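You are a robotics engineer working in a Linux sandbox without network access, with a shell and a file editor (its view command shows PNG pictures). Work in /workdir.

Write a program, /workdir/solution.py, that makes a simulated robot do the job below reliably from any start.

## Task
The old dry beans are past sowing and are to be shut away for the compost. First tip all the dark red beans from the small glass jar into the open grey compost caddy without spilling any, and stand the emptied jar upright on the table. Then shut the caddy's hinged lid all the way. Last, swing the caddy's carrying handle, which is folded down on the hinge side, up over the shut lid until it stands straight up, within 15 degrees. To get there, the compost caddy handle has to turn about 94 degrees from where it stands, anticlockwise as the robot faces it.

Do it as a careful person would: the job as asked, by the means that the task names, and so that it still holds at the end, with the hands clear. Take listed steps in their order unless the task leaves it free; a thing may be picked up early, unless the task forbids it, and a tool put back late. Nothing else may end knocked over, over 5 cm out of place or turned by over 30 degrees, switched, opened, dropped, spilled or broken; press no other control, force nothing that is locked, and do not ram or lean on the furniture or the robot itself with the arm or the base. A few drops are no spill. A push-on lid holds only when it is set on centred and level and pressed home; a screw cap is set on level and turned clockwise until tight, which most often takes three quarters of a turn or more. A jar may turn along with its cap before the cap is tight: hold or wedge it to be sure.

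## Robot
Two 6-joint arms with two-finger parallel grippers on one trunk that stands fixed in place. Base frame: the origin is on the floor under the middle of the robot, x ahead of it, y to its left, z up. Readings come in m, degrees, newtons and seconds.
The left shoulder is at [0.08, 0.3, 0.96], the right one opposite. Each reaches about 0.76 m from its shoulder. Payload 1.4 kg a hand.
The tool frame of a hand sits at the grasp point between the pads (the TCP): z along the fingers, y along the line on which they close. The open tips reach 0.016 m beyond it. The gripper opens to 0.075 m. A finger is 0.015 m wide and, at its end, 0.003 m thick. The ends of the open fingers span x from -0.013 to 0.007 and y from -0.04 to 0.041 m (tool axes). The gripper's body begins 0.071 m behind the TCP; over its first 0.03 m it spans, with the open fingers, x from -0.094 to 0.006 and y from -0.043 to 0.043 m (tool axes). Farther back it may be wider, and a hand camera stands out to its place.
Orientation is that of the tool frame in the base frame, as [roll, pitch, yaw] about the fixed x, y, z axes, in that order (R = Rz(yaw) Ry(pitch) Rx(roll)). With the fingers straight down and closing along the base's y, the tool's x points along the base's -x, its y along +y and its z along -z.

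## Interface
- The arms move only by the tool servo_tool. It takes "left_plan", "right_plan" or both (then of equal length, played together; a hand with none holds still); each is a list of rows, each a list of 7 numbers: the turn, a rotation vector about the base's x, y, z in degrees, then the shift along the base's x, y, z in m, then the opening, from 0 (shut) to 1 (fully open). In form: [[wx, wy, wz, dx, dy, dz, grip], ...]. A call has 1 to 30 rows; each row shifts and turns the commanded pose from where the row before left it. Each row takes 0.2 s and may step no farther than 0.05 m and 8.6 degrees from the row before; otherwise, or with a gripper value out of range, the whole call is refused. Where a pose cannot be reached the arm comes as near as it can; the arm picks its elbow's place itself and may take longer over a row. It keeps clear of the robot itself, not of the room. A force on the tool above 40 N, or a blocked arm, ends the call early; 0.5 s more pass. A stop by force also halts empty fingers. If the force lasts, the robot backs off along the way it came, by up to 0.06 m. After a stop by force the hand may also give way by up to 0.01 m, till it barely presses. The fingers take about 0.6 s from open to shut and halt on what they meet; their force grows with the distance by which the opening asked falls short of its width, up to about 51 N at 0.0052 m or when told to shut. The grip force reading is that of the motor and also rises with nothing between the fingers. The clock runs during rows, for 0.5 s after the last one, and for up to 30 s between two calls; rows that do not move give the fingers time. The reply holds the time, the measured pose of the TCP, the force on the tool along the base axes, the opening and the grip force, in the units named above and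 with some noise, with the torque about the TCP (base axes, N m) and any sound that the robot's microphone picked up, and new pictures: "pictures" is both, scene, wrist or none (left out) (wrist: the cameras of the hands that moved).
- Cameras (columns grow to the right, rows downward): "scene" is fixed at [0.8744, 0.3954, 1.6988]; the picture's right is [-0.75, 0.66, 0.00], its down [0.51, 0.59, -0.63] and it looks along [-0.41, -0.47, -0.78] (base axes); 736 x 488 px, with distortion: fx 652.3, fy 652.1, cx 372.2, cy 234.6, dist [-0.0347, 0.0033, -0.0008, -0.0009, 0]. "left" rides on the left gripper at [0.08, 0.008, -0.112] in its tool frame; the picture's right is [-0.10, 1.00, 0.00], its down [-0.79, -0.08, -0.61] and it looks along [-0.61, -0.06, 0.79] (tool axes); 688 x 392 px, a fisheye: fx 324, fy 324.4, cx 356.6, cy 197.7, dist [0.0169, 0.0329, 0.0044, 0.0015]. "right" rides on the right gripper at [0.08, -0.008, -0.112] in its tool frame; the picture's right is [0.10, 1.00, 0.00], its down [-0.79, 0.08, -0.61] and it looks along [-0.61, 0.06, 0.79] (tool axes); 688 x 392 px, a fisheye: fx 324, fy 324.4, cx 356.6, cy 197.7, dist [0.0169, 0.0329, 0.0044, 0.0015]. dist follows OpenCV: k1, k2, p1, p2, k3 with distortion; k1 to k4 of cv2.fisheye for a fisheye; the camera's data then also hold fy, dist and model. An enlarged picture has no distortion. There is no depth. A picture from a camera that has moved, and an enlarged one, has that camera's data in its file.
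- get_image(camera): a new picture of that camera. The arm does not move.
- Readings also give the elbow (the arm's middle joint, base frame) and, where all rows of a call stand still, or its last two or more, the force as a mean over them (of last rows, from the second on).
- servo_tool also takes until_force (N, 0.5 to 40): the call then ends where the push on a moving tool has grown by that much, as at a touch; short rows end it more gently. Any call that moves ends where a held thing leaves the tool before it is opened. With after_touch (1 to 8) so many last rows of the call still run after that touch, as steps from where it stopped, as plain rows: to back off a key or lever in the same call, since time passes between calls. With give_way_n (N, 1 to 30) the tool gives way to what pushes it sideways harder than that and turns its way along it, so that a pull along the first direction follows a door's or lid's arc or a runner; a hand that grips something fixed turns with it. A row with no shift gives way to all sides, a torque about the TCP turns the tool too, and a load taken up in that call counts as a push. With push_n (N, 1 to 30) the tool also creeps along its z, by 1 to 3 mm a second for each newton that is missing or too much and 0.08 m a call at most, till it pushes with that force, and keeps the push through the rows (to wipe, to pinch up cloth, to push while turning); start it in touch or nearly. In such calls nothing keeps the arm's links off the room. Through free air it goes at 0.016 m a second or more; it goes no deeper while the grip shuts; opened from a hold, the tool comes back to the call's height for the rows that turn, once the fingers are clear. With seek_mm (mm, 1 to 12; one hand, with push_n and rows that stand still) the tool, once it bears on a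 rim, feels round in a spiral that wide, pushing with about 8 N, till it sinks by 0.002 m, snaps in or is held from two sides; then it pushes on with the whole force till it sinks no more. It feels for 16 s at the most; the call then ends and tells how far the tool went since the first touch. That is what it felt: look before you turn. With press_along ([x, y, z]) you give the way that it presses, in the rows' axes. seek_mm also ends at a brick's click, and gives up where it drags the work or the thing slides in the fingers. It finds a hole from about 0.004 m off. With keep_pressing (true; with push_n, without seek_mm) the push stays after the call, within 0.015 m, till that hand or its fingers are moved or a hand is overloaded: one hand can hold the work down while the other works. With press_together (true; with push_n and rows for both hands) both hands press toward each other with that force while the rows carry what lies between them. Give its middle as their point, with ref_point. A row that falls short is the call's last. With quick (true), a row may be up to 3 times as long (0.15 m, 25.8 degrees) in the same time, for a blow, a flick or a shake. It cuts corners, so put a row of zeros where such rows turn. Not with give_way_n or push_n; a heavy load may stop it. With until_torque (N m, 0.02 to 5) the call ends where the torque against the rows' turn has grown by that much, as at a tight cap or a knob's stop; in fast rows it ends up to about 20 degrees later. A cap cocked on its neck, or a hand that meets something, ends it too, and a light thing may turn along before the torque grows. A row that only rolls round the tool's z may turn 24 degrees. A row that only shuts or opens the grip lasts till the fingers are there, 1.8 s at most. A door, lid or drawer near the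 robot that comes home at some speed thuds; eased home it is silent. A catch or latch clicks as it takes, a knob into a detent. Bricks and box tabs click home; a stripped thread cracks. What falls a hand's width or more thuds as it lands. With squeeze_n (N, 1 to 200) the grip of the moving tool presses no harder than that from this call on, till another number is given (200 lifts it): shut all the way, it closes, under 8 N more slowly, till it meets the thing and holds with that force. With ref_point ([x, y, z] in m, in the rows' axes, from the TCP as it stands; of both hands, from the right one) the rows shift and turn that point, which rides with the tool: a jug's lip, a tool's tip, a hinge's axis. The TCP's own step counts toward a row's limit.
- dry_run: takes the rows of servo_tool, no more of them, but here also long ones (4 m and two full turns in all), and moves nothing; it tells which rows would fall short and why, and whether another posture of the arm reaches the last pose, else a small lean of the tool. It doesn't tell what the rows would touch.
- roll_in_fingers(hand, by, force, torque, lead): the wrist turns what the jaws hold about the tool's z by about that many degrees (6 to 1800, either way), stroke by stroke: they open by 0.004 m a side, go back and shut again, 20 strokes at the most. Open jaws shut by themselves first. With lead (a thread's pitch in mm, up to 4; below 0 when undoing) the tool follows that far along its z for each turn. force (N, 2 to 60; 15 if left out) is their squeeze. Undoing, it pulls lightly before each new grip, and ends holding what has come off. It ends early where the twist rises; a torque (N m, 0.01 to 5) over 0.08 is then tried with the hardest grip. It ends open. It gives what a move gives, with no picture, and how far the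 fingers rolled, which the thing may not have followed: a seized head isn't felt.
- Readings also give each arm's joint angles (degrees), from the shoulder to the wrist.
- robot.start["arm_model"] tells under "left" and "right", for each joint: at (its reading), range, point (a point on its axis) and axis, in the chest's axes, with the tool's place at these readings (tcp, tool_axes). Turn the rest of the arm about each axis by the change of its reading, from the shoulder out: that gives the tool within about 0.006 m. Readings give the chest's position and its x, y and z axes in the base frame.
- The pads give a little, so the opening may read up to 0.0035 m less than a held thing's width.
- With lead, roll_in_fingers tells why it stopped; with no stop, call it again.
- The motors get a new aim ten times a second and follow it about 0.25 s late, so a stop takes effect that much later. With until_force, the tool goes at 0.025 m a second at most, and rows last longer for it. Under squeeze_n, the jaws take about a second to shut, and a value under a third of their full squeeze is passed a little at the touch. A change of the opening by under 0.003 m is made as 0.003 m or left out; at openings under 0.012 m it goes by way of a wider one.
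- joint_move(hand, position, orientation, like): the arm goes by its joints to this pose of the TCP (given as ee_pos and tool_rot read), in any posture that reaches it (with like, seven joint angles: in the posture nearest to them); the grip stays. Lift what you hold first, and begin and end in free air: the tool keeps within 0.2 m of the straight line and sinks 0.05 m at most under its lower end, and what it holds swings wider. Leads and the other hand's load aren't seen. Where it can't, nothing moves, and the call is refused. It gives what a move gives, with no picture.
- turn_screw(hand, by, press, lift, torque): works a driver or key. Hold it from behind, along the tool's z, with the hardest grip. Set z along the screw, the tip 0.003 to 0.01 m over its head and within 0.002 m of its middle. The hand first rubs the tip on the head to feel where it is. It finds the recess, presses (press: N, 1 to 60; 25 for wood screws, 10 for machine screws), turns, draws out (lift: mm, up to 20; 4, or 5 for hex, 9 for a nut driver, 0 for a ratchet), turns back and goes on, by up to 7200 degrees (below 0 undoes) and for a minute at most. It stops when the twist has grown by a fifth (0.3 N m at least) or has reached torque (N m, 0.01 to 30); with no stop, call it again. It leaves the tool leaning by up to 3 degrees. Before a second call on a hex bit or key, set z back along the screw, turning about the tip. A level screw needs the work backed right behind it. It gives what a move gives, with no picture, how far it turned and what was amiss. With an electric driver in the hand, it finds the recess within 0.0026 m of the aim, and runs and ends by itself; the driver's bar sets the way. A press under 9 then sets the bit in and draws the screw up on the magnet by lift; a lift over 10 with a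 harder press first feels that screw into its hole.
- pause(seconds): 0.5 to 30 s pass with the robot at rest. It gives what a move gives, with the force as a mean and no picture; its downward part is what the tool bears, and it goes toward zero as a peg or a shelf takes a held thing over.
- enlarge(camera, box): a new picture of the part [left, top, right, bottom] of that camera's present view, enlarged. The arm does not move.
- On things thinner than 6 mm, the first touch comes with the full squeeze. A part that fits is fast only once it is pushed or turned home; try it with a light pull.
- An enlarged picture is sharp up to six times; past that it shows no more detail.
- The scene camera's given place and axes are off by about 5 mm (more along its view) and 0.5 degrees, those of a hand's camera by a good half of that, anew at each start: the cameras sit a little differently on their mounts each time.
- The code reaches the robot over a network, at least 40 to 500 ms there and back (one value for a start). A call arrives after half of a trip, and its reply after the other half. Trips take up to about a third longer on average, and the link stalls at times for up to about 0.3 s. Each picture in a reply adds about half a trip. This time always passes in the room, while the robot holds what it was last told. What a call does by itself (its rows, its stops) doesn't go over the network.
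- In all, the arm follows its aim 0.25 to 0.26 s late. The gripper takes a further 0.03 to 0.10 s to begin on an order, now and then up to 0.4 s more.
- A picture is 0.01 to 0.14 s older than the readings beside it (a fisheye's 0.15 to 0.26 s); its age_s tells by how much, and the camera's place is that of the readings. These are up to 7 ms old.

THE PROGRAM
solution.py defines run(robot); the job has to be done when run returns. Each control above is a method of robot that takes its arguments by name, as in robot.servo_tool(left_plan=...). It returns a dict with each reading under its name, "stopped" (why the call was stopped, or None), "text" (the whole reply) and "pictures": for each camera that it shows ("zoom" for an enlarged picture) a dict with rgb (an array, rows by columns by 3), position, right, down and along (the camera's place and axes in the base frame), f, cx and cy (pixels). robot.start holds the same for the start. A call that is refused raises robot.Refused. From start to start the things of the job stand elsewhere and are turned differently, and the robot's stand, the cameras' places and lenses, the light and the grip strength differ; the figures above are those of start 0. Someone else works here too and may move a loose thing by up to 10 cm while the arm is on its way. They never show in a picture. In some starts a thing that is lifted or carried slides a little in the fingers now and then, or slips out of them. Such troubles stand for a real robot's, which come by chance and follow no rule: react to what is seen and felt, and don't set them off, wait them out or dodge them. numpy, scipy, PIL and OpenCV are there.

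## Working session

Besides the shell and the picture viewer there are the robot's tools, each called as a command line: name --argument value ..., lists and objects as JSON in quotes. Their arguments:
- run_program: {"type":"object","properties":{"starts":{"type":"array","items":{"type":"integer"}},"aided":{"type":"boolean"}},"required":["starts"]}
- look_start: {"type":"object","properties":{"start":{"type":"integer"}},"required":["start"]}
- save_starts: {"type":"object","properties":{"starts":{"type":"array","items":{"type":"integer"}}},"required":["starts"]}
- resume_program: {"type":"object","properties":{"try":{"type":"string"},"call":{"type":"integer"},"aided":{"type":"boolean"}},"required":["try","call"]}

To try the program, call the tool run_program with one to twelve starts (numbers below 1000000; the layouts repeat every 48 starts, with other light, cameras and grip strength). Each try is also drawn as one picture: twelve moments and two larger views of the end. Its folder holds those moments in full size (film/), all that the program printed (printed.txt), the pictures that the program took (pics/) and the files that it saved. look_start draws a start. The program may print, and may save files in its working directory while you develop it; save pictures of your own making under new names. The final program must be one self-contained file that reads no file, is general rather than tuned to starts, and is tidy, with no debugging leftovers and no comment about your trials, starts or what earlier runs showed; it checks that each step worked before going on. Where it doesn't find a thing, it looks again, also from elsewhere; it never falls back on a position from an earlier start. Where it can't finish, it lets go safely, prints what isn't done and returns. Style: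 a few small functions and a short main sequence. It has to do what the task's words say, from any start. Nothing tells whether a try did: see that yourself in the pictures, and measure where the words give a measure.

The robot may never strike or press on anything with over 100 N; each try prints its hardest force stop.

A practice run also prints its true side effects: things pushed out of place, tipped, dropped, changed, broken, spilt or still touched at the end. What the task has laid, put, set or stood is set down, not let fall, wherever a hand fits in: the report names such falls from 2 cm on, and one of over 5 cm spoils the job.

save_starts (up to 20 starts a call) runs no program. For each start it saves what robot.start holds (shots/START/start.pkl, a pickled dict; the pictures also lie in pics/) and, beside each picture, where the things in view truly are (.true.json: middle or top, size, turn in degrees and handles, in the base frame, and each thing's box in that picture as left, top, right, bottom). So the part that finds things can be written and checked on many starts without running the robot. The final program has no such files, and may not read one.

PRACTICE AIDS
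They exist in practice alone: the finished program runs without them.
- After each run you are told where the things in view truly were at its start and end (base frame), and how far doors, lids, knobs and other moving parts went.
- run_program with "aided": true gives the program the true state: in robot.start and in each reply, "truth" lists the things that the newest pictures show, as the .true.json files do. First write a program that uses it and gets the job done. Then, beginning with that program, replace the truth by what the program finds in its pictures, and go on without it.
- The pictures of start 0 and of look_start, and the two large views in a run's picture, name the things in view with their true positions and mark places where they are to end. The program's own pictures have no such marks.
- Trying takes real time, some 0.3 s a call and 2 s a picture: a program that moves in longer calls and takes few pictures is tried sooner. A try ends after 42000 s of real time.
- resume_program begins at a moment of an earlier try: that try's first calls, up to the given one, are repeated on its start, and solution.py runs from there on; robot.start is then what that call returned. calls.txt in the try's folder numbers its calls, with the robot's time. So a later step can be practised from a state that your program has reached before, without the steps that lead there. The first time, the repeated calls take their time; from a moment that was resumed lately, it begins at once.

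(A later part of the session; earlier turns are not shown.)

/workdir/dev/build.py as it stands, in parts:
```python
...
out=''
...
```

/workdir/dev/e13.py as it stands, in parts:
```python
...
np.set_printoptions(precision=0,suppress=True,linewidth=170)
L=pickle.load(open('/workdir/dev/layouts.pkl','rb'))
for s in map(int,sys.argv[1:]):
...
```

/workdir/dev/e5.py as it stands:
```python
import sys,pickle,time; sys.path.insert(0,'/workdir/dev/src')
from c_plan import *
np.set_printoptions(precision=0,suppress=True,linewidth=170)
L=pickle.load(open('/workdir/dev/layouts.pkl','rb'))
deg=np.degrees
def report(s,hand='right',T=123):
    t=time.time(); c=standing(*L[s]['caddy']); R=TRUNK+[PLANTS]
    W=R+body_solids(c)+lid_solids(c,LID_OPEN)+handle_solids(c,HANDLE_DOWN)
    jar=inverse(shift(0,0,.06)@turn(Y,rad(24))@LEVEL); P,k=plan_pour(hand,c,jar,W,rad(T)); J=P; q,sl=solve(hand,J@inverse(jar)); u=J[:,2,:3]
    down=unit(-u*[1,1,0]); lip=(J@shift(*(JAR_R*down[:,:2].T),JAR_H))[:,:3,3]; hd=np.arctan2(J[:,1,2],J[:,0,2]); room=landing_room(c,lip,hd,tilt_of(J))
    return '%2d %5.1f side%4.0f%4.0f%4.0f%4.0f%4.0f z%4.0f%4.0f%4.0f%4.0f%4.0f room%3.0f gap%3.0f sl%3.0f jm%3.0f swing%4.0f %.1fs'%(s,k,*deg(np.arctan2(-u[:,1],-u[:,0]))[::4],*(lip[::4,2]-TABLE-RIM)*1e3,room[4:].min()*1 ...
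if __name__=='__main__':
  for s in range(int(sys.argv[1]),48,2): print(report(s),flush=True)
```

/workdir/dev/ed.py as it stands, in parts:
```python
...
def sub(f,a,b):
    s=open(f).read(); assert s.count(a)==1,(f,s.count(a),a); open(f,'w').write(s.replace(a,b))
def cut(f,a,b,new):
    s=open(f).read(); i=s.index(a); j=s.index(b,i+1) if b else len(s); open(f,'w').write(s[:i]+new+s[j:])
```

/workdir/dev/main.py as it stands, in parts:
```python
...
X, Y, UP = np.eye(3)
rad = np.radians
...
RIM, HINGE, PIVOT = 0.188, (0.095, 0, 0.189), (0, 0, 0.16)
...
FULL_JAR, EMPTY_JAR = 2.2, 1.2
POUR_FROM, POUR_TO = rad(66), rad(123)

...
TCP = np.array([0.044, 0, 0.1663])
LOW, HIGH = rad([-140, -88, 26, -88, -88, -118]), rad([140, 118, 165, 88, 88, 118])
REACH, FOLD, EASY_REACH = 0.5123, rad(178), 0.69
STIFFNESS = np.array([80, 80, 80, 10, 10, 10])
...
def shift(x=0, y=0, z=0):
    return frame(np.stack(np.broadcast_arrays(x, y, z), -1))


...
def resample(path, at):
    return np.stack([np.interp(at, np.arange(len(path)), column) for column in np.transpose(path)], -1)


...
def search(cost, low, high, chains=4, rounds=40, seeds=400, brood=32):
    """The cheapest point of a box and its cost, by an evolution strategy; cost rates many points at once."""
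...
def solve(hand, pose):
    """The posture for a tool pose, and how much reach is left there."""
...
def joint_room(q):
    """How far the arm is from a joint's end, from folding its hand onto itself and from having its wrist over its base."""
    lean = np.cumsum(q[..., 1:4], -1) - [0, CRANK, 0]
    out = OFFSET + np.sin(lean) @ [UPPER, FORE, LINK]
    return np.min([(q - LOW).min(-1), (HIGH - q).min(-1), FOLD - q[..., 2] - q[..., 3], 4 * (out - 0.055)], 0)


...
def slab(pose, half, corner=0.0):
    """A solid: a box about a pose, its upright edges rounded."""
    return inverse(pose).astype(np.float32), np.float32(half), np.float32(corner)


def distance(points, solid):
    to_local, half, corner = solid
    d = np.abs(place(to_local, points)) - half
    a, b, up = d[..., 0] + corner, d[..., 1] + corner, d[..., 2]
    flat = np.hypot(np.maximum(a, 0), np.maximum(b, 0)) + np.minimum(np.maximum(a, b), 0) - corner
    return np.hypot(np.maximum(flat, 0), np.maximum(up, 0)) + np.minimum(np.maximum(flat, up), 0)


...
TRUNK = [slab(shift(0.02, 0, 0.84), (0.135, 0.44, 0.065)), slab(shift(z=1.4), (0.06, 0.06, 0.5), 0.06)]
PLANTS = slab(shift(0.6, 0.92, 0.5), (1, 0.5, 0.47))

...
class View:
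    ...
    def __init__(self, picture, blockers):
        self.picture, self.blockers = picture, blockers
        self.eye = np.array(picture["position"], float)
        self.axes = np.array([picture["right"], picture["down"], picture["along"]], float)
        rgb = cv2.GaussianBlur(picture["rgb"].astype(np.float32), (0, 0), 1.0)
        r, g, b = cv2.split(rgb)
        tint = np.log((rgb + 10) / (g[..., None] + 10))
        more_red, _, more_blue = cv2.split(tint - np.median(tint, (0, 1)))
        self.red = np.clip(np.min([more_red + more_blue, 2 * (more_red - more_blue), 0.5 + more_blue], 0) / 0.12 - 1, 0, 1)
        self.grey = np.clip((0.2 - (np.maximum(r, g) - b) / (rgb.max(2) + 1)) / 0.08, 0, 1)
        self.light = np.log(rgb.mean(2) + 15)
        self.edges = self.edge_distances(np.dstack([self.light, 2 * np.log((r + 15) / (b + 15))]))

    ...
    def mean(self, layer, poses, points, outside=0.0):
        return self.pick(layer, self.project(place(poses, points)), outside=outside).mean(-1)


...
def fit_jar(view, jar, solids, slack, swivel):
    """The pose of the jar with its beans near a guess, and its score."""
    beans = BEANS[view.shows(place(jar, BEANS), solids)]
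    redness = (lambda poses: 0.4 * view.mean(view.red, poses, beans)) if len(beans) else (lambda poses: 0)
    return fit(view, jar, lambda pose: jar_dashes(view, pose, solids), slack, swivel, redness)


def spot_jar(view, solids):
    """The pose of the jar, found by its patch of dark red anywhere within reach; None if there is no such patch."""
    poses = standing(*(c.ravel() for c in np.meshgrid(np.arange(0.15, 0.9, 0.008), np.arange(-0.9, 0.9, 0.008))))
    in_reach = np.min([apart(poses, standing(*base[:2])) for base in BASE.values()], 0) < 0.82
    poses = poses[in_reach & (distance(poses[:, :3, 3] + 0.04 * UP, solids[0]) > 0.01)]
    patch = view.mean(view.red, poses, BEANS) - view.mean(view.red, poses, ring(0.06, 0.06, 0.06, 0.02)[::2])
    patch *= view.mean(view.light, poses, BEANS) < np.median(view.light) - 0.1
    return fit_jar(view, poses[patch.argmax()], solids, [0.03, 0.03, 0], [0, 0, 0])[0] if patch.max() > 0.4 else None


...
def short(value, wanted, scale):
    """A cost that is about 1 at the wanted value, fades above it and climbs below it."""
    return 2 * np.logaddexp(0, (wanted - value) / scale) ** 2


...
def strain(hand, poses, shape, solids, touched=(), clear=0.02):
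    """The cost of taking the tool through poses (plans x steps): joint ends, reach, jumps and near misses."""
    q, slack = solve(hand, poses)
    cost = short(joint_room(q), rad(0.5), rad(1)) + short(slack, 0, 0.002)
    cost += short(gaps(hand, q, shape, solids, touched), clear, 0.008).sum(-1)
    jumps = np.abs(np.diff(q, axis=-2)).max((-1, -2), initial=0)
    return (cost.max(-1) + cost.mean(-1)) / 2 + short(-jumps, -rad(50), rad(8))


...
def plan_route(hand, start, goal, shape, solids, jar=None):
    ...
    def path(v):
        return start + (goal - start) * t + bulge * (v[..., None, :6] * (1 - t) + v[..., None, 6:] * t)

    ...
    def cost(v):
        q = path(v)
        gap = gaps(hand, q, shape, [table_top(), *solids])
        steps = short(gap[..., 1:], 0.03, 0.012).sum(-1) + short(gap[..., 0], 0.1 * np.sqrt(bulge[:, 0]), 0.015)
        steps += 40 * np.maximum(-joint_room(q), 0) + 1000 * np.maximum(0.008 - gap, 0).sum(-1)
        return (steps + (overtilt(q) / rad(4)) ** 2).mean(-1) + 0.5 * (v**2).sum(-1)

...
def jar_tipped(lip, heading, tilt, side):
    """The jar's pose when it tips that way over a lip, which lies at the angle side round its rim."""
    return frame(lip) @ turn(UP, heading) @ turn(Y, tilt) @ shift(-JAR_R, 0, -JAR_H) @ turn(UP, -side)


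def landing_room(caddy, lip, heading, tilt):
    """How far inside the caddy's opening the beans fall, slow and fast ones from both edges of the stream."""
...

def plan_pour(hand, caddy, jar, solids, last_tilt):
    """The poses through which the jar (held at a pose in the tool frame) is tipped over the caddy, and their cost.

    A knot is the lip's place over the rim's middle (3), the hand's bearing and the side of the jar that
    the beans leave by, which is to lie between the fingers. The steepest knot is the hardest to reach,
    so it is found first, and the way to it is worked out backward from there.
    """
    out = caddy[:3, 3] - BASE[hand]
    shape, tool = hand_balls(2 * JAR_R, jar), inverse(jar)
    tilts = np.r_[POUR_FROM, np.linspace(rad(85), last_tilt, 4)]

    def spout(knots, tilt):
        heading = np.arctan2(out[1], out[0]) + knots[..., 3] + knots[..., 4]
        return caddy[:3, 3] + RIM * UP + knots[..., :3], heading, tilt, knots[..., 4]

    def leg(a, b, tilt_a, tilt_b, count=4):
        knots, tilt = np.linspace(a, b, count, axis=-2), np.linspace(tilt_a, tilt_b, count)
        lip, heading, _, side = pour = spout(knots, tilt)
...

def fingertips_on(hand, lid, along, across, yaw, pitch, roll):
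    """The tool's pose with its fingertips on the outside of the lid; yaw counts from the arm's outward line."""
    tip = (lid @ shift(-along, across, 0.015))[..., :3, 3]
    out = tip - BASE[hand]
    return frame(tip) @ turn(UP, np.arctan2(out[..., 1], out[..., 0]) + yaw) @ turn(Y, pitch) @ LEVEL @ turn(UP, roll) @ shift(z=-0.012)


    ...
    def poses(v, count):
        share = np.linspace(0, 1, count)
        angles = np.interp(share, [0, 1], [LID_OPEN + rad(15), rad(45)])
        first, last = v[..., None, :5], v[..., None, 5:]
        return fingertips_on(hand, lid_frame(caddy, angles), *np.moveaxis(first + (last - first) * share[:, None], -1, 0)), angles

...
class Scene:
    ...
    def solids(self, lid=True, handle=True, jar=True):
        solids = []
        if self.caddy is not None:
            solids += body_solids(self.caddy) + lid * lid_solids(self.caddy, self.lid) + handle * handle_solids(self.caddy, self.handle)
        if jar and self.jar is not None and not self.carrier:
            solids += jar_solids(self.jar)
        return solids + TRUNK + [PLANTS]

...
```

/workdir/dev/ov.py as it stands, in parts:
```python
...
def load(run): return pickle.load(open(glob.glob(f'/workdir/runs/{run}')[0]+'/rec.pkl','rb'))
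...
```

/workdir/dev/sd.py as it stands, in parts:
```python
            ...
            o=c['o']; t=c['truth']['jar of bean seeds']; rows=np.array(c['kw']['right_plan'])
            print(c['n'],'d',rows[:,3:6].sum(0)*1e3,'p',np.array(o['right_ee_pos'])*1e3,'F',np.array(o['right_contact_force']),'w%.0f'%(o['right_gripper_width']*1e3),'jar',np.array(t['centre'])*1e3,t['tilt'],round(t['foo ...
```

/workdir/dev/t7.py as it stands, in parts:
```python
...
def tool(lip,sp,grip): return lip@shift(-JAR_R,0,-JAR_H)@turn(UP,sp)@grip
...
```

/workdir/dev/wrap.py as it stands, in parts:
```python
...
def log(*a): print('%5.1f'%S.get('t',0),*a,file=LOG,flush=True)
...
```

View /workdir/runs/028_start63/film.png

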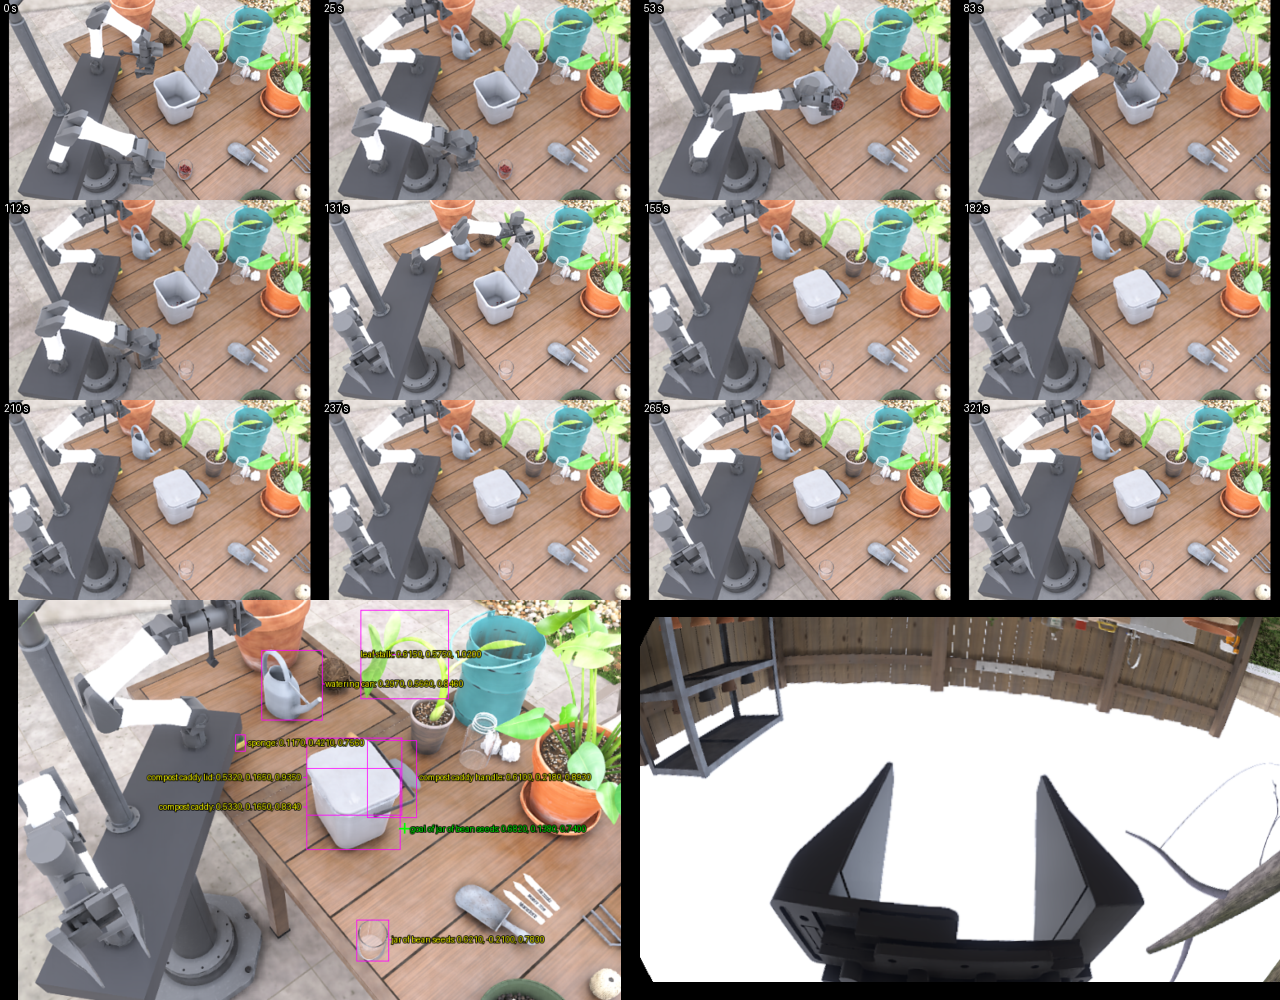

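```bash
cd /workdir/dev; cat > l1.py <<'E'
import pickle,numpy as np,cv2,sys
sys.path.insert(0,'src'); from a_base import *
L=pickle.load(open('layouts.pkl','rb'))
im=np.full((900,1300,3),255,np.uint8); P=lambda x,y:(int(750-y*800),int(860-x*800))
names={}
for s,l in L.items():
    for n,t in l['things'].items():
        if 'caddy' in n or 'jar of' in n or 'table' in n: continue
        c=t.get('centre') or t.get('top'); names.setdefault(n,[]).append(c+[t.get('foot_top_z',[0,0])[1],t.get('yaw',0)])
        if 'size' in t and t.get('foot_top_z',[0,0])[1]>0.80:
            b=cv2.boxPoints(((c[0],c[1]),t['size'][:2],t['yaw'])); cv2.polylines(im,[np.array([P(*p) for p in b])],True,(255,0,0) if 'can' in n else (0,150,0),1)
        elif 'size' in t:
            b=cv2.boxPoints(((c[0],c[1]),t['size'][:2],t['yaw'])); cv2.polylines(im,[np.array([P(*p) for p in b])],True,(200,200,200),1)
    cv2.circle(im,P(*l['jar']),4,(0,0,255),-1); cv2.circle(im,P(*l['caddy'][:2]),5,(0,0,0),-1)
for x in np.arange(0,1.01,.1): cv2.line(im,P(x,-.7),P(x,.9),(230,230,180),1); cv2.putText(im,'%.1f'%x,P(x,.93),0,.5,(0,0,0))
for y in np.arange(-.6,.9,.1): cv2.line(im,P(0,y),P(1.05,y),(230,230,180),1); cv2.putText(im,'%.1f'%y,P(-.03,y),0,.5,(0,0,0))
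cv2.imwrite('v.png',im)
np.set_printoptions(precision=2,suppress=True)
for n,v in names.items(): v=np.array(v); print(n,len(v),v.min(0),v.max(0))
print(sorted((round(l['things']['watering can']['centre'][0],2),round(l['things']['watering can']['centre'][1],2),s) for s,l in L.items() if 'watering can' in l['things']))
E
python l1.py
```

```text
garden trowel 37 [  0.58   0.24   0.76   0.77 -82.  ] [  0.81   0.46   0.76   0.77 -37.  ]
watering can 37 [ 0.26  0.19  0.85  0.95 90.  ] [  0.61   0.64   0.85   0.95 135.  ]
sponge 40 [0.08 0.21 0.76 0.   0.  ] [0.68 0.67 0.76 0.   0.  ]
leaf stalk 33 [0.58 0.54 1.02 0.   0.  ] [0.65 0.65 1.02 0.   0.  ]
elephant ear plant 31 [  0.71   0.45   0.9    1.05 -45.  ] [  0.78   0.56   0.9    1.05 -45.  ]
grey clay pot 31 [  0.71   0.45   0.81   0.88 -45.  ] [  0.78   0.56   0.81   0.88 -45.  ]
elephant ear bulb 8 [  0.37   0.72   0.79   0.84 115.  ] [  0.44   0.79   0.79   0.84 115.  ]
glass jar 1 [  0.89   0.44   0.83   0.91 -45.  ] [  0.89   0.44   0.83   0.91 -45.  ]
green mixing tub 12 [  0.41  -0.95   0.78   0.81 -90.  ] [  0.71  -0.5    0.78   0.81 -90.  ]
soil scoop 6 [  0.58  -0.72   0.76   0.78 -80.  ] [  0.78  -0.27   0.76   0.78 -80.  ]
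monstera plant label 2 [  0.72  -0.34   0.74   0.74 -86.  ] [  0.77  -0.29   0.74   0.74 -86.  ]
money tree plant label 2 [  0.76  -0.34   0.74   0.74 -91.  ] [  0.81  -0.29   0.74   0.74 -91.  ]
extra large clay pot 1 [  0.73   0.5    0.87   1.01 -90.  ] [  0.73   0.5    0.87   1.01 -90.  ]
ball of twine 1 [  0.7   -0.54   0.77   0.8  -90.  ] [  0.7   -0.54   0.77   0.8  -90.  ]
alocasia plant label 1 [  0.79  -0.29   0.74   0.74 -96.  ] [  0.79  -0.29   0.74   0.74 -96.  ]
[(0.26, 0.6, 0), (0.26, 0.6, 5), (0.26, 0.6, 17), (0.26, 0.6, 25), (0.26, 0.6, 31), (0.3, 0.57, 3), (0.3, 0.57, 6), (0.3, 0.57, 7), (0.3, 0.57, 8), (0.3, 0.57, 9), (0.3, 0.57, 12), (0.3, 0.57, 14), (0.3, 0.57, 15), (0.3, 0.57, 16), (0.3, 0.57, 21), (0.3, 0.57, 23), (0.3, 0.57, 28), (0.3, 0.57, 30), (0.3, 0.57, 34), (0.3, 0.57, 42), (0.3, 0.57, 46), (0.3, 0.64, 29), (0.3, 0.64, 35), (0.33, 0.53, 2), (0.33, 0.53, 4), (0.33, 0.53, 10), (0.33, 0.53, 22), (0.33, 0.53, 37), (0.33, 0.53, 38), (0.33, 0.6, 1), (0.33, 0.6, 11), (0.33, 0.6, 20), (0.33, 0.6, 24), (0.33, 0.6, 33), (0.33, 0.6, 39), (0.37, 0.64, 18), (0.61, 0.19, 40)]
```

View /workdir/dev/v.png

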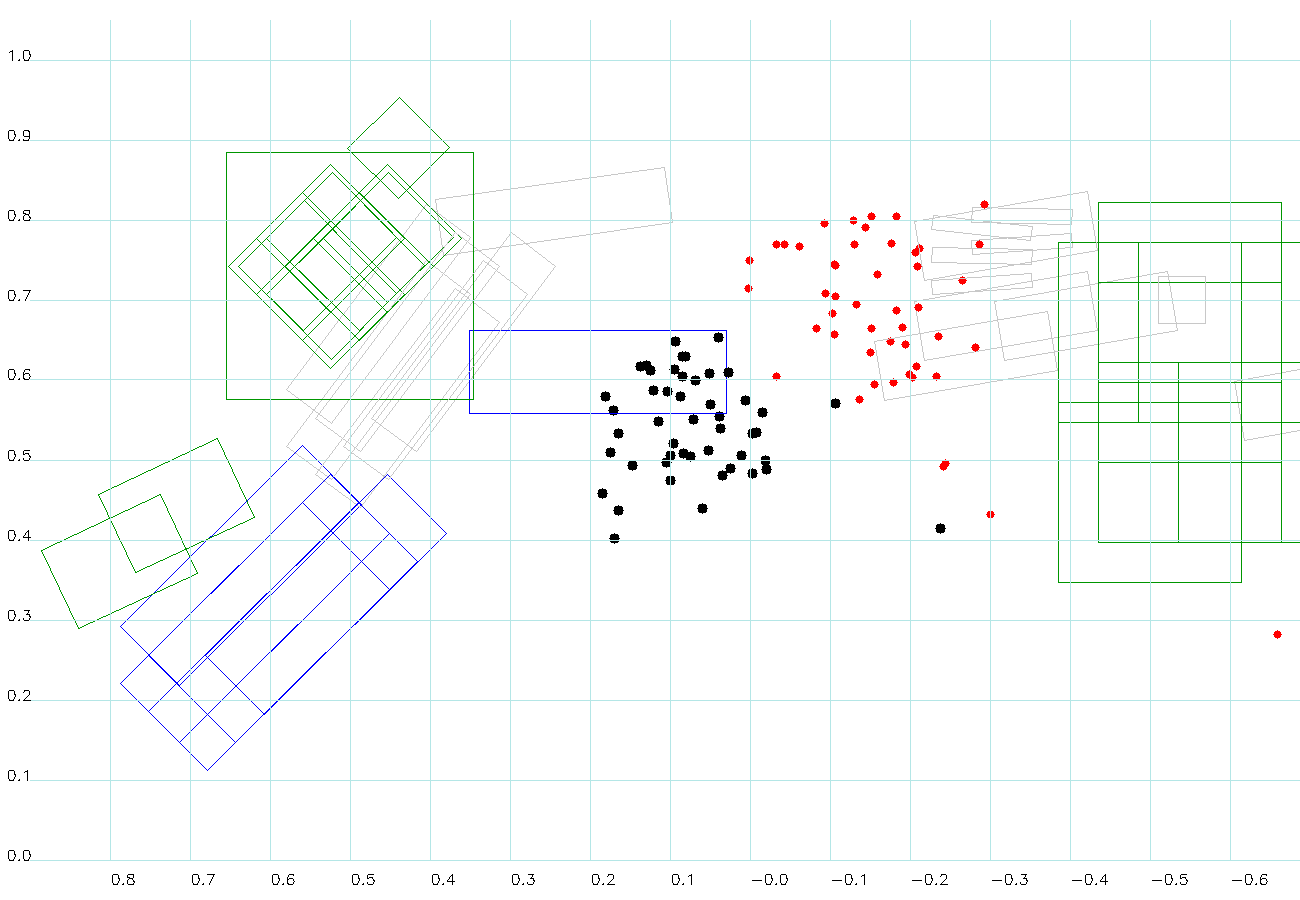

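```bash
cd /workdir/dev; cp -r src src_028; cp main.py main_028.py; cat ed.py; cat > p1.py <<'E'
from ed import *
sub(A,"rad([-140, -88, 26, -88, -88, -118])","rad([-140, -88, 31, -88, -88, -118])")
sub(A,"REACH, FOLD, EASY_REACH = 0.5123, rad(178), 0.69","REACH, FOLD = 0.5095, rad(178)")
sub(A,"POUR_FROM, POUR_TO = rad(66), rad(123)","POUR_FROM, POUR_TO, POUR_BEST = rad([66, 122, 140])")
sub(A,"PLANTS = slab(shift(0.6, 0.92, 0.5), (1, 0.5, 0.47))","PLANTS = [slab(shift(0.6, 0.92, 0.5), (1, 0.5, 0.445)), slab(shift(1.12, 0.92, 0.5), (0.5, 0.5, 0.56), 0.08)]")
sub(D,"return solids + TRUNK + [PLANTS]","return solids + TRUNK + PLANTS")
sub(B,"        self.grey = np.clip((0.2 - (np.maximum(r, g) - b) / (rgb.max(2) + 1)) / 0.08, 0, 1)\n",
"""        warmth = np.log((np.maximum(r, g) + 10) / (b + 10))
        self.grey = np.clip((0.19 - warmth + np.percentile(warmth, 10)) / 0.08, 0, 1)
""")
sub(B,"""    poses = poses[in_reach & (distance(poses[:, :3, 3] + 0.04 * UP, solids[0]) > 0.01)]
""","""    poses = poses[in_reach & (np.min([distance(poses[:, :3, 3] + 0.04 * UP, solid) for solid in solids], 0) > 0.01)]
""")
sub(B,"""    return fit_jar(view, poses[patch.argmax()], solids, [0.03, 0.03, 0], [0, 0, 0])[0] if patch.max() > 0.4 else None
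""","""    pose, score = fit_jar(view, poses[patch.argmax()], solids, [0.03, 0.03, 0], [0, 0, 0])
    return pose if patch.max() > 0.4 and score > 0.45 else None
""")
sub(C,"""    \"\"\"The cost of taking the tool through poses (plans x steps): joint ends, reach, jumps and near misses.\"\"\"
    q, slack = solve(hand, poses)
    cost = short(joint_room(q), rad(0.5), rad(1)) + short(slack, 0, 0.002)
""","""    \"\"\"The cost of taking the tool through poses (plans x steps): joint ends, reach, jumps and near misses.

    A nearly straight elbow costs too, as the joints' friction then reads as a great force on the tool.
    \"\"\"
    q, slack = solve(hand, poses)
    cost = short(joint_room(q), rad(0.5), rad(1)) + short(slack, 0, 0.002) + 0.2 * short(slack, 0.012, 0.006)
""")
sub(C,"steps += 40 * np.maximum(-joint_room(q), 0) + 1000","steps += 40 * np.maximum(-joint_room(q), 0) + 0.3 * short(q[..., 2], rad(45), rad(6)) + 1000")
# pour: the last tilt is chosen too
sub(C,"def plan_pour(hand, caddy, jar, solids, last_tilt):","def plan_pour(hand, caddy, jar, solids, least_tilt):")
sub(C,"""    A knot is the lip's place over the rim's middle (3), the hand's bearing and the side of the jar that
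    the beans leave by, which is to lie between the fingers. The steepest knot is the hardest to reach,
    so it is found first, and the way to it is worked out backward from there.
""","""    A knot is the lip's place over the rim's middle (3), the hand's bearing, the side of the jar that the
    beans leave by, which is to lie between the fingers, and the tilt. The steepest knot is the hardest to
    reach, so it is found first, and the way to it is worked out backward from there.
""")
cut(C,"    tilts = np.r_[POUR_FROM","def fingertips_on",'''
    def spout(knots):
        heading = np.arctan2(out[1], out[0]) + knots[..., 3] + knots[..., 4]
        return caddy[:3, 3] + RIM * UP + knots[..., :3], heading, knots[..., 5], knots[..., 4]

    def leg(a, b, count=4):
        knots = np.linspace(a, b, count, axis=-2)
        lip, heading, tilt, side = spout(knots)
        spill = short(landing_room(caddy, lip, heading, tilt), np.interp(tilt, rad([68, 90]), [-0.01, 0.034]), 0.008)
        spill += (side / np.interp(tilt, rad([80, 105]), rad([110, 56]))) ** 6 + 4 * knots[..., 2]
        swing = ((a - b) ** 2) @ [10, 10, 3, 0.3, 0.3, 0]
        return strain(hand, jar_tipped(lip, heading, tilt, side) @ tool, shape, solids, clear=0.026) + spill.mean(-1) + swing

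    def refine(knots, k, neighbours, reach):
        box = reach * np.array([0.07, 0.07, 0.13, 1, 0.8, 0])
        knots[k], _ = search(lambda v: sum(leg(v, knots[n]) for n in neighbours), knots[k] - box, knots[k] + box,
                             chains=2, rounds=20, seeds=150)

    def shallow(knots):
        return ((POUR_BEST - knots[..., 5]) / rad(16)) ** 2

    plans = []
    for sign in (1, -1) * 4:
        if len(plans) > 1 and min(price for price, _ in plans) < 1.5:
            break
        ends = np.sort(sign * np.array([[0.3, 0], [2, 1.4]]), axis=0)
        last, _ = search(lambda v: leg(v, v, 1) + shallow(v), [-0.07, -0.07, 0.03, *ends[0], least_tilt],
                         [0.07, 0.07, 0.2, *ends[1], POUR_BEST], chains=6, rounds=50)
        knots = np.tile(last, (5, 1))
        knots[:, 5] = np.r_[POUR_FROM, rad([85, 98, 112]), last[5]]
        for k in (3, 2, 1, 0):
            knots[k, :5] = knots[k + 1, :5]
            refine(knots, k, [k + 1], 1)
        for k in (1, 2, 3, 4, 2, 1, 0):
            refine(knots, k, [n for n in (k - 1, k + 1) if 0 <= n < 5], 0.6)
        plans.append((leg(knots[:-1], knots[1:]).max() + shallow(last), knots))
    price, knots = min(plans, key=lambda plan: plan[0])
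    return jar_tipped(*spout(resample(knots, np.linspace(0, 4, 17)))), price


''')
E
python p1.py; python build.py; sed -n 95,135p src/c_plan.py; sed -i 's/R=TRUNK+\[PLANTS\]/R=TRUNK+PLANTS/; s/T=123/T=122/; s/return .%2d %5.1f side/return "tilt%4.0f "%deg(tilt_of(J[-1]))+\x27%2d %5.1f side/' e5.py; (OMP_NUM_THREADS=1 python e5.py 0 > o0.txt &  OMP_NUM_THREADS=1 python e5.py 1 > o1.txt; wait); cat o0.txt o1.txt
```

```text
A,B,C,D=('/workdir/dev/src/%s.py'%n for n in ('a_base','b_vision','c_plan','d_motion'))
W='/workdir/dev/wrap.py'
def sub(f,a,b):
    s=open(f).read(); assert s.count(a)==1,(f,s.count(a),a); open(f,'w').write(s.replace(a,b))
def cut(f,a,b,new):
    s=open(f).read(); i=s.index(a); j=s.index(b,i+1) if b else len(s); open(f,'w').write(s[:i]+new+s[j:])
        return (strain(hand, tool, hand_balls(OPEN, held), solids) + strain(hand, backed(tool, [0.09]), hand_balls(OPEN), solids)
                + np.abs(v) @ [400, 400, 30])

    return pose(search(cost, [-0.12, -0.12, -0.8], [0.12, 0.12, 0.8], chains=2, rounds=25)[0])


def jar_tipped(lip, heading, tilt, side):
    """The jar's pose when it tips that way over a lip, which lies at the angle side round its rim."""
    return frame(lip) @ turn(UP, heading) @ turn(Y, tilt) @ shift(-JAR_R, 0, -JAR_H) @ turn(UP, -side)


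def landing_room(caddy, lip, heading, tilt):
    """How far inside the caddy's opening the beans fall, slow and fast ones from both edges of the stream."""
    spout = (turn(UP, heading) @ turn(Y, tilt))[..., None, :3, :3]
    edge, fast = np.array([[-1, 0], [1, 0], [-1, 1], [1, 1]]).T[..., None]
    sideways, speed = edge * spout[..., 1], fast * np.interp(tilt, rad([70, 112]), [0.2, 0.55])[..., None, None]
    start, velocity = lip[..., None, :] + 0.018 * sideways, speed * spout[..., 2] + 0.1 * sideways
    drop = np.maximum(start[..., 2] - TABLE - RIM, 0)
    time = (velocity[..., 2] + np.sqrt(velocity[..., 2] ** 2 + 2 * 9.8 * drop)) / 9.8
    return -distance(start + velocity * time[..., None], slab(caddy, (0.085, 0.098, 9), 0.025)).max(-1)


def plan_pour(hand, caddy, jar, solids, least_tilt):
    """The poses through which the jar (held at a pose in the tool frame) is tipped over the caddy, and their cost.

    A knot is the lip's place over the rim's middle (3), the hand's bearing, the side of the jar that the
    beans leave by, which is to lie between the fingers, and the tilt. The steepest knot is the hardest to
    reach, so it is found first, and the way to it is worked out backward from there.
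    """
    out = caddy[:3, 3] - BASE[hand]
    shape, tool = hand_balls(2 * JAR_R, jar), inverse(jar)

    def spout(knots):
        heading = np.arctan2(out[1], out[0]) + knots[..., 3] + knots[..., 4]
        return caddy[:3, 3] + RIM * UP + knots[..., :3], heading, knots[..., 5], knots[..., 4]

    def leg(a, b, count=4):
        knots = np.linspace(a, b, count, axis=-2)
        lip, heading, tilt, side = spout(knots)
        spill = short(landing_room(caddy, lip, heading, tilt), np.interp(tilt, rad([68, 90]), [-0.01, 0.034]), 0.008)
        spill += (side / np.interp(tilt, rad([80, 105]), rad([110, 56]))) ** 6 + 4 * knots[..., 2]
tilt 136  0   0.5 side  53  36  29  27  24 z  77  54  44  54  84 room 41 gap 40 sl 20 jm  3 swing  97 4.2s
tilt 122  2   2.6 side -61 -56 -48 -44 -49 z  78  51  55  71 104 room 37 gap 33 sl 15 jm  2 swing  69 16.9s
tilt 137  4   0.5 side  51  37  28  25  28 z  80  54  48  54  93 room 44 gap 43 sl 20 jm  3 swing  94 4.2s
tilt 138  6   0.6 side -42 -31 -31 -23 -21 z  77  52  45  52  87 room 38 gap 36 sl 18 jm  3 swing  92 4.1s
tilt 137  8   0.4 side  50  36  28  25  21 z  80  54  48  54  85 room 45 gap 41 sl 19 jm  3 swing  94 4.2s
tilt 128 10   1.4 side -50 -43 -35 -36 -43 z  77  52  46  73 140 room 41 gap 38 sl 20 jm  3 swing  77 4.3s
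tilt 135 12   0.9 side -34 -32 -31 -32 -28 z  79  53  48  82 205 room 44 gap 39 sl 22 jm  4 swing  74 4.3s
tilt 122 14   2.9 side -63 -59 -51 -47 -50 z  76  51  58  71  95 room 35 gap 33 sl 12 jm  2 swing  67 17.2s
tilt 135 16   0.9 side  36  33  31  33  31 z  79  53  48  81 206 room 44 gap 38 sl 22 jm  3 swing  75 4.7s
tilt 138 18   0.4 side  45  38  31  26  22 z  79  54  45  55  89 room 48 gap 43 sl 19 jm  4 swing  84 4.4s
tilt 127 20   1.6 side  56  50  41  40  41 z  78  52  50  66  85 room 38 gap 37 sl 14 jm  2 swing  77 16.9s
tilt 128 22   1.4 side -50 -43 -36 -36 -41 z  77  52  47  70 125 room 42 gap 38 sl 19 jm  2 swing  73 3.8s
tilt 139 24   0.3 side  42  33  25  18  16 z  79  53  45  47  87 room 50 gap 43 sl 24 jm  4 swing  88 4.1s
tilt 122 26   2.9 side -74 -75 -59 -45 -48 z 182 173 127  67  81 room 33 gap 33 sl 12 jm  2 swing  65 17.3s
tilt 139 28   0.6 side  28  31  29  12  10 z  72  53  45  43  78 room 43 gap 37 sl 23 jm 14 swing  59 4.4s
tilt 122 30   5.5 side  76  73  66  59  48 z 175 175 175 186 139 room 30 gap 24 sl  4 jm  2 swing  62 17.9s
tilt 122 32   3.5 side -65 -58 -49 -49 -54 z  75  51  51  70  84 room 26 gap 29 sl  8 jm  2 swing  56 18.2s
tilt 135 34   0.9 side -31 -29 -29 -23 -23 z  78  53  49 118 207 room 45 gap 40 sl 29 jm  5 swing  77 4.8s
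tilt 129 36   1.3 side  52  46  38  36  38 z  78  52  47  62  87 room 37 gap 37 sl 17 jm  4 swing  81 4.3s
tilt 137 38   0.8 side  38  35  32  32  30 z  78  53  45  62 162 room 42 gap 41 sl 28 jm  4 swing  81 4.5s
tilt 137 40   0.9 side  28  28  29  32  25 z  78  52  48  76 206 room 43 gap 40 sl128 jm  5 swing  76 4.7s
tilt 139 42   0.3 side  34  22  14   7   2 z  80  54  46  44  79 room 50 gap 44 sl 25 jm  5 swing  88 4.6s
tilt 128 44   1.5 side -64 -43 -36 -36 -39 z  77  48  44  62  81 room 30 gap 32 sl 13 jm  2 swing  95 9.1s
tilt 139 46   0.5 side -37 -30 -23 -13 -10 z  77  54  46  45  80 room 39 gap 36 sl 20 jm  3 swing  89 4.6s
tilt 122  1   4.8 side  83  82  71  51  54 z 198 188 152  75  84 room 27 gap 27 sl  4 jm  1 swing  73 16.7s
tilt 122  3   4.3 side  78  78  68  46  49 z 198 184 147  94  80 room 34 gap 28 sl  7 jm  1 swing  48 15.9s
tilt 127  5   1.5 side  50  44  36  36  42 z  78  52  45  72 134 room 41 gap 37 sl 17 jm  3 swing  74 16.4s
tilt 138  7   1.1 side  35  36  33  23  20 z  72  56  41  50  89 room 34 gap 32 sl 16 jm  3 swing  75 4.5s
tilt 139  9   0.7 side -39 -31 -30 -20 -16 z  75  58  44  50  84 room 38 gap 35 sl 20 jm  3 swing  90 4.6s
tilt 122 11   5.3 side  82  80  71  53  55 z  73  64  71  71  80 room 27 gap 26 sl  4 jm  1 swing  58 17.0s
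tilt 122 13   4.7 side  79  78  67  46  50 z 200 185 142  89  79 room 33 gap 26 sl  6 jm  1 swing  47 16.0s
tilt 124 15   2.1 side  59  55  49  44  48 z  76  53  56  68  84 room 41 gap 38 sl 13 jm  2 swing  62 16.4s
tilt 138 17   0.8 side  31  30  30  34  28 z  79  53  47  73 204 room 43 gap 40 sl 31 jm  5 swing  73 4.7s
tilt 125 19   3.5 side -74 -71 -64 -44 -42 z 198 171 170 122  81 room 35 gap 26 sl  6 jm  2 swing  54 18.0s
tilt 136 21   0.8 side -41 -36 -33 -33 -29 z  78  52  46  65 161 room 41 gap 40 sl 19 jm  3 swing  74 4.6s
tilt 134 23   1.0 side  38  35  33  32  32 z  78  53  48  90 201 room 44 gap 38 sl 18 jm  4 swing  74 4.6s
tilt 138 25   0.4 side  43  34  26  19  14 z  79  54  45  49  86 room 47 gap 43 sl 24 jm  4 swing  87 4.6s
tilt 122 27   5.3 side -82 -83 -69 -51 -54 z 196 185 144  69  80 room 27 gap 22 sl  3 jm  1 swing  65 18.8s
tilt 125 29   1.6 side  57  52  44  40  42 z  78  53  52  66  83 room 41 gap 40 sl 14 jm  2 swing  69 18.1s
tilt 139 31   0.8 side -32 -31 -32 -35 -23 z  77  52  47  68 187 room 41 gap 41 sl 32 jm  4 swing  76 4.5s
tilt 138 33   0.5 side  43  31  28  23  22 z  78  52  45  53  89 room 39 gap 36 sl 17 jm  3 swing  93 5.1s
tilt 127 35   1.5 side  49  43  36  36  38 z  78  52  47  76 145 room 40 gap 39 sl 16 jm  3 swing  71 4.4s
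tilt 139 37   0.3 side -35 -25 -16  -9  -5 z  80  53  47  44  80 room 46 gap 44 sl 24 jm  4 swing  89 4.5s
tilt 122 39   5.1 side -65 -67 -62 -55 -56 z  70  55  63  73  82 room 28 gap 32 sl  4 jm  1 swing  47 17.8s
tilt 139 41   0.4 side -41 -42 -39 -31 -23 z  75  52  50  60  89 room 45 gap 41 sl 23 jm  4 swing  58 4.4s
tilt 122 43   3.0 side -74 -75 -61 -46 -50 z 183 173 131  68  83 room 33 gap 31 sl 10 jm  2 swing  59 17.9s
tilt 129 45   1.3 side -64 -56 -38 -35 -38 z 176 136  55  63  84 room 39 gap 36 sl 15 jm  3 swing  76 4.3s
tilt 125 47   2.0 side  69  63  52  39  41 z 187 152 113  82  81 room 41 gap 33 sl 12 jm  2 swing  59 18.4s
```

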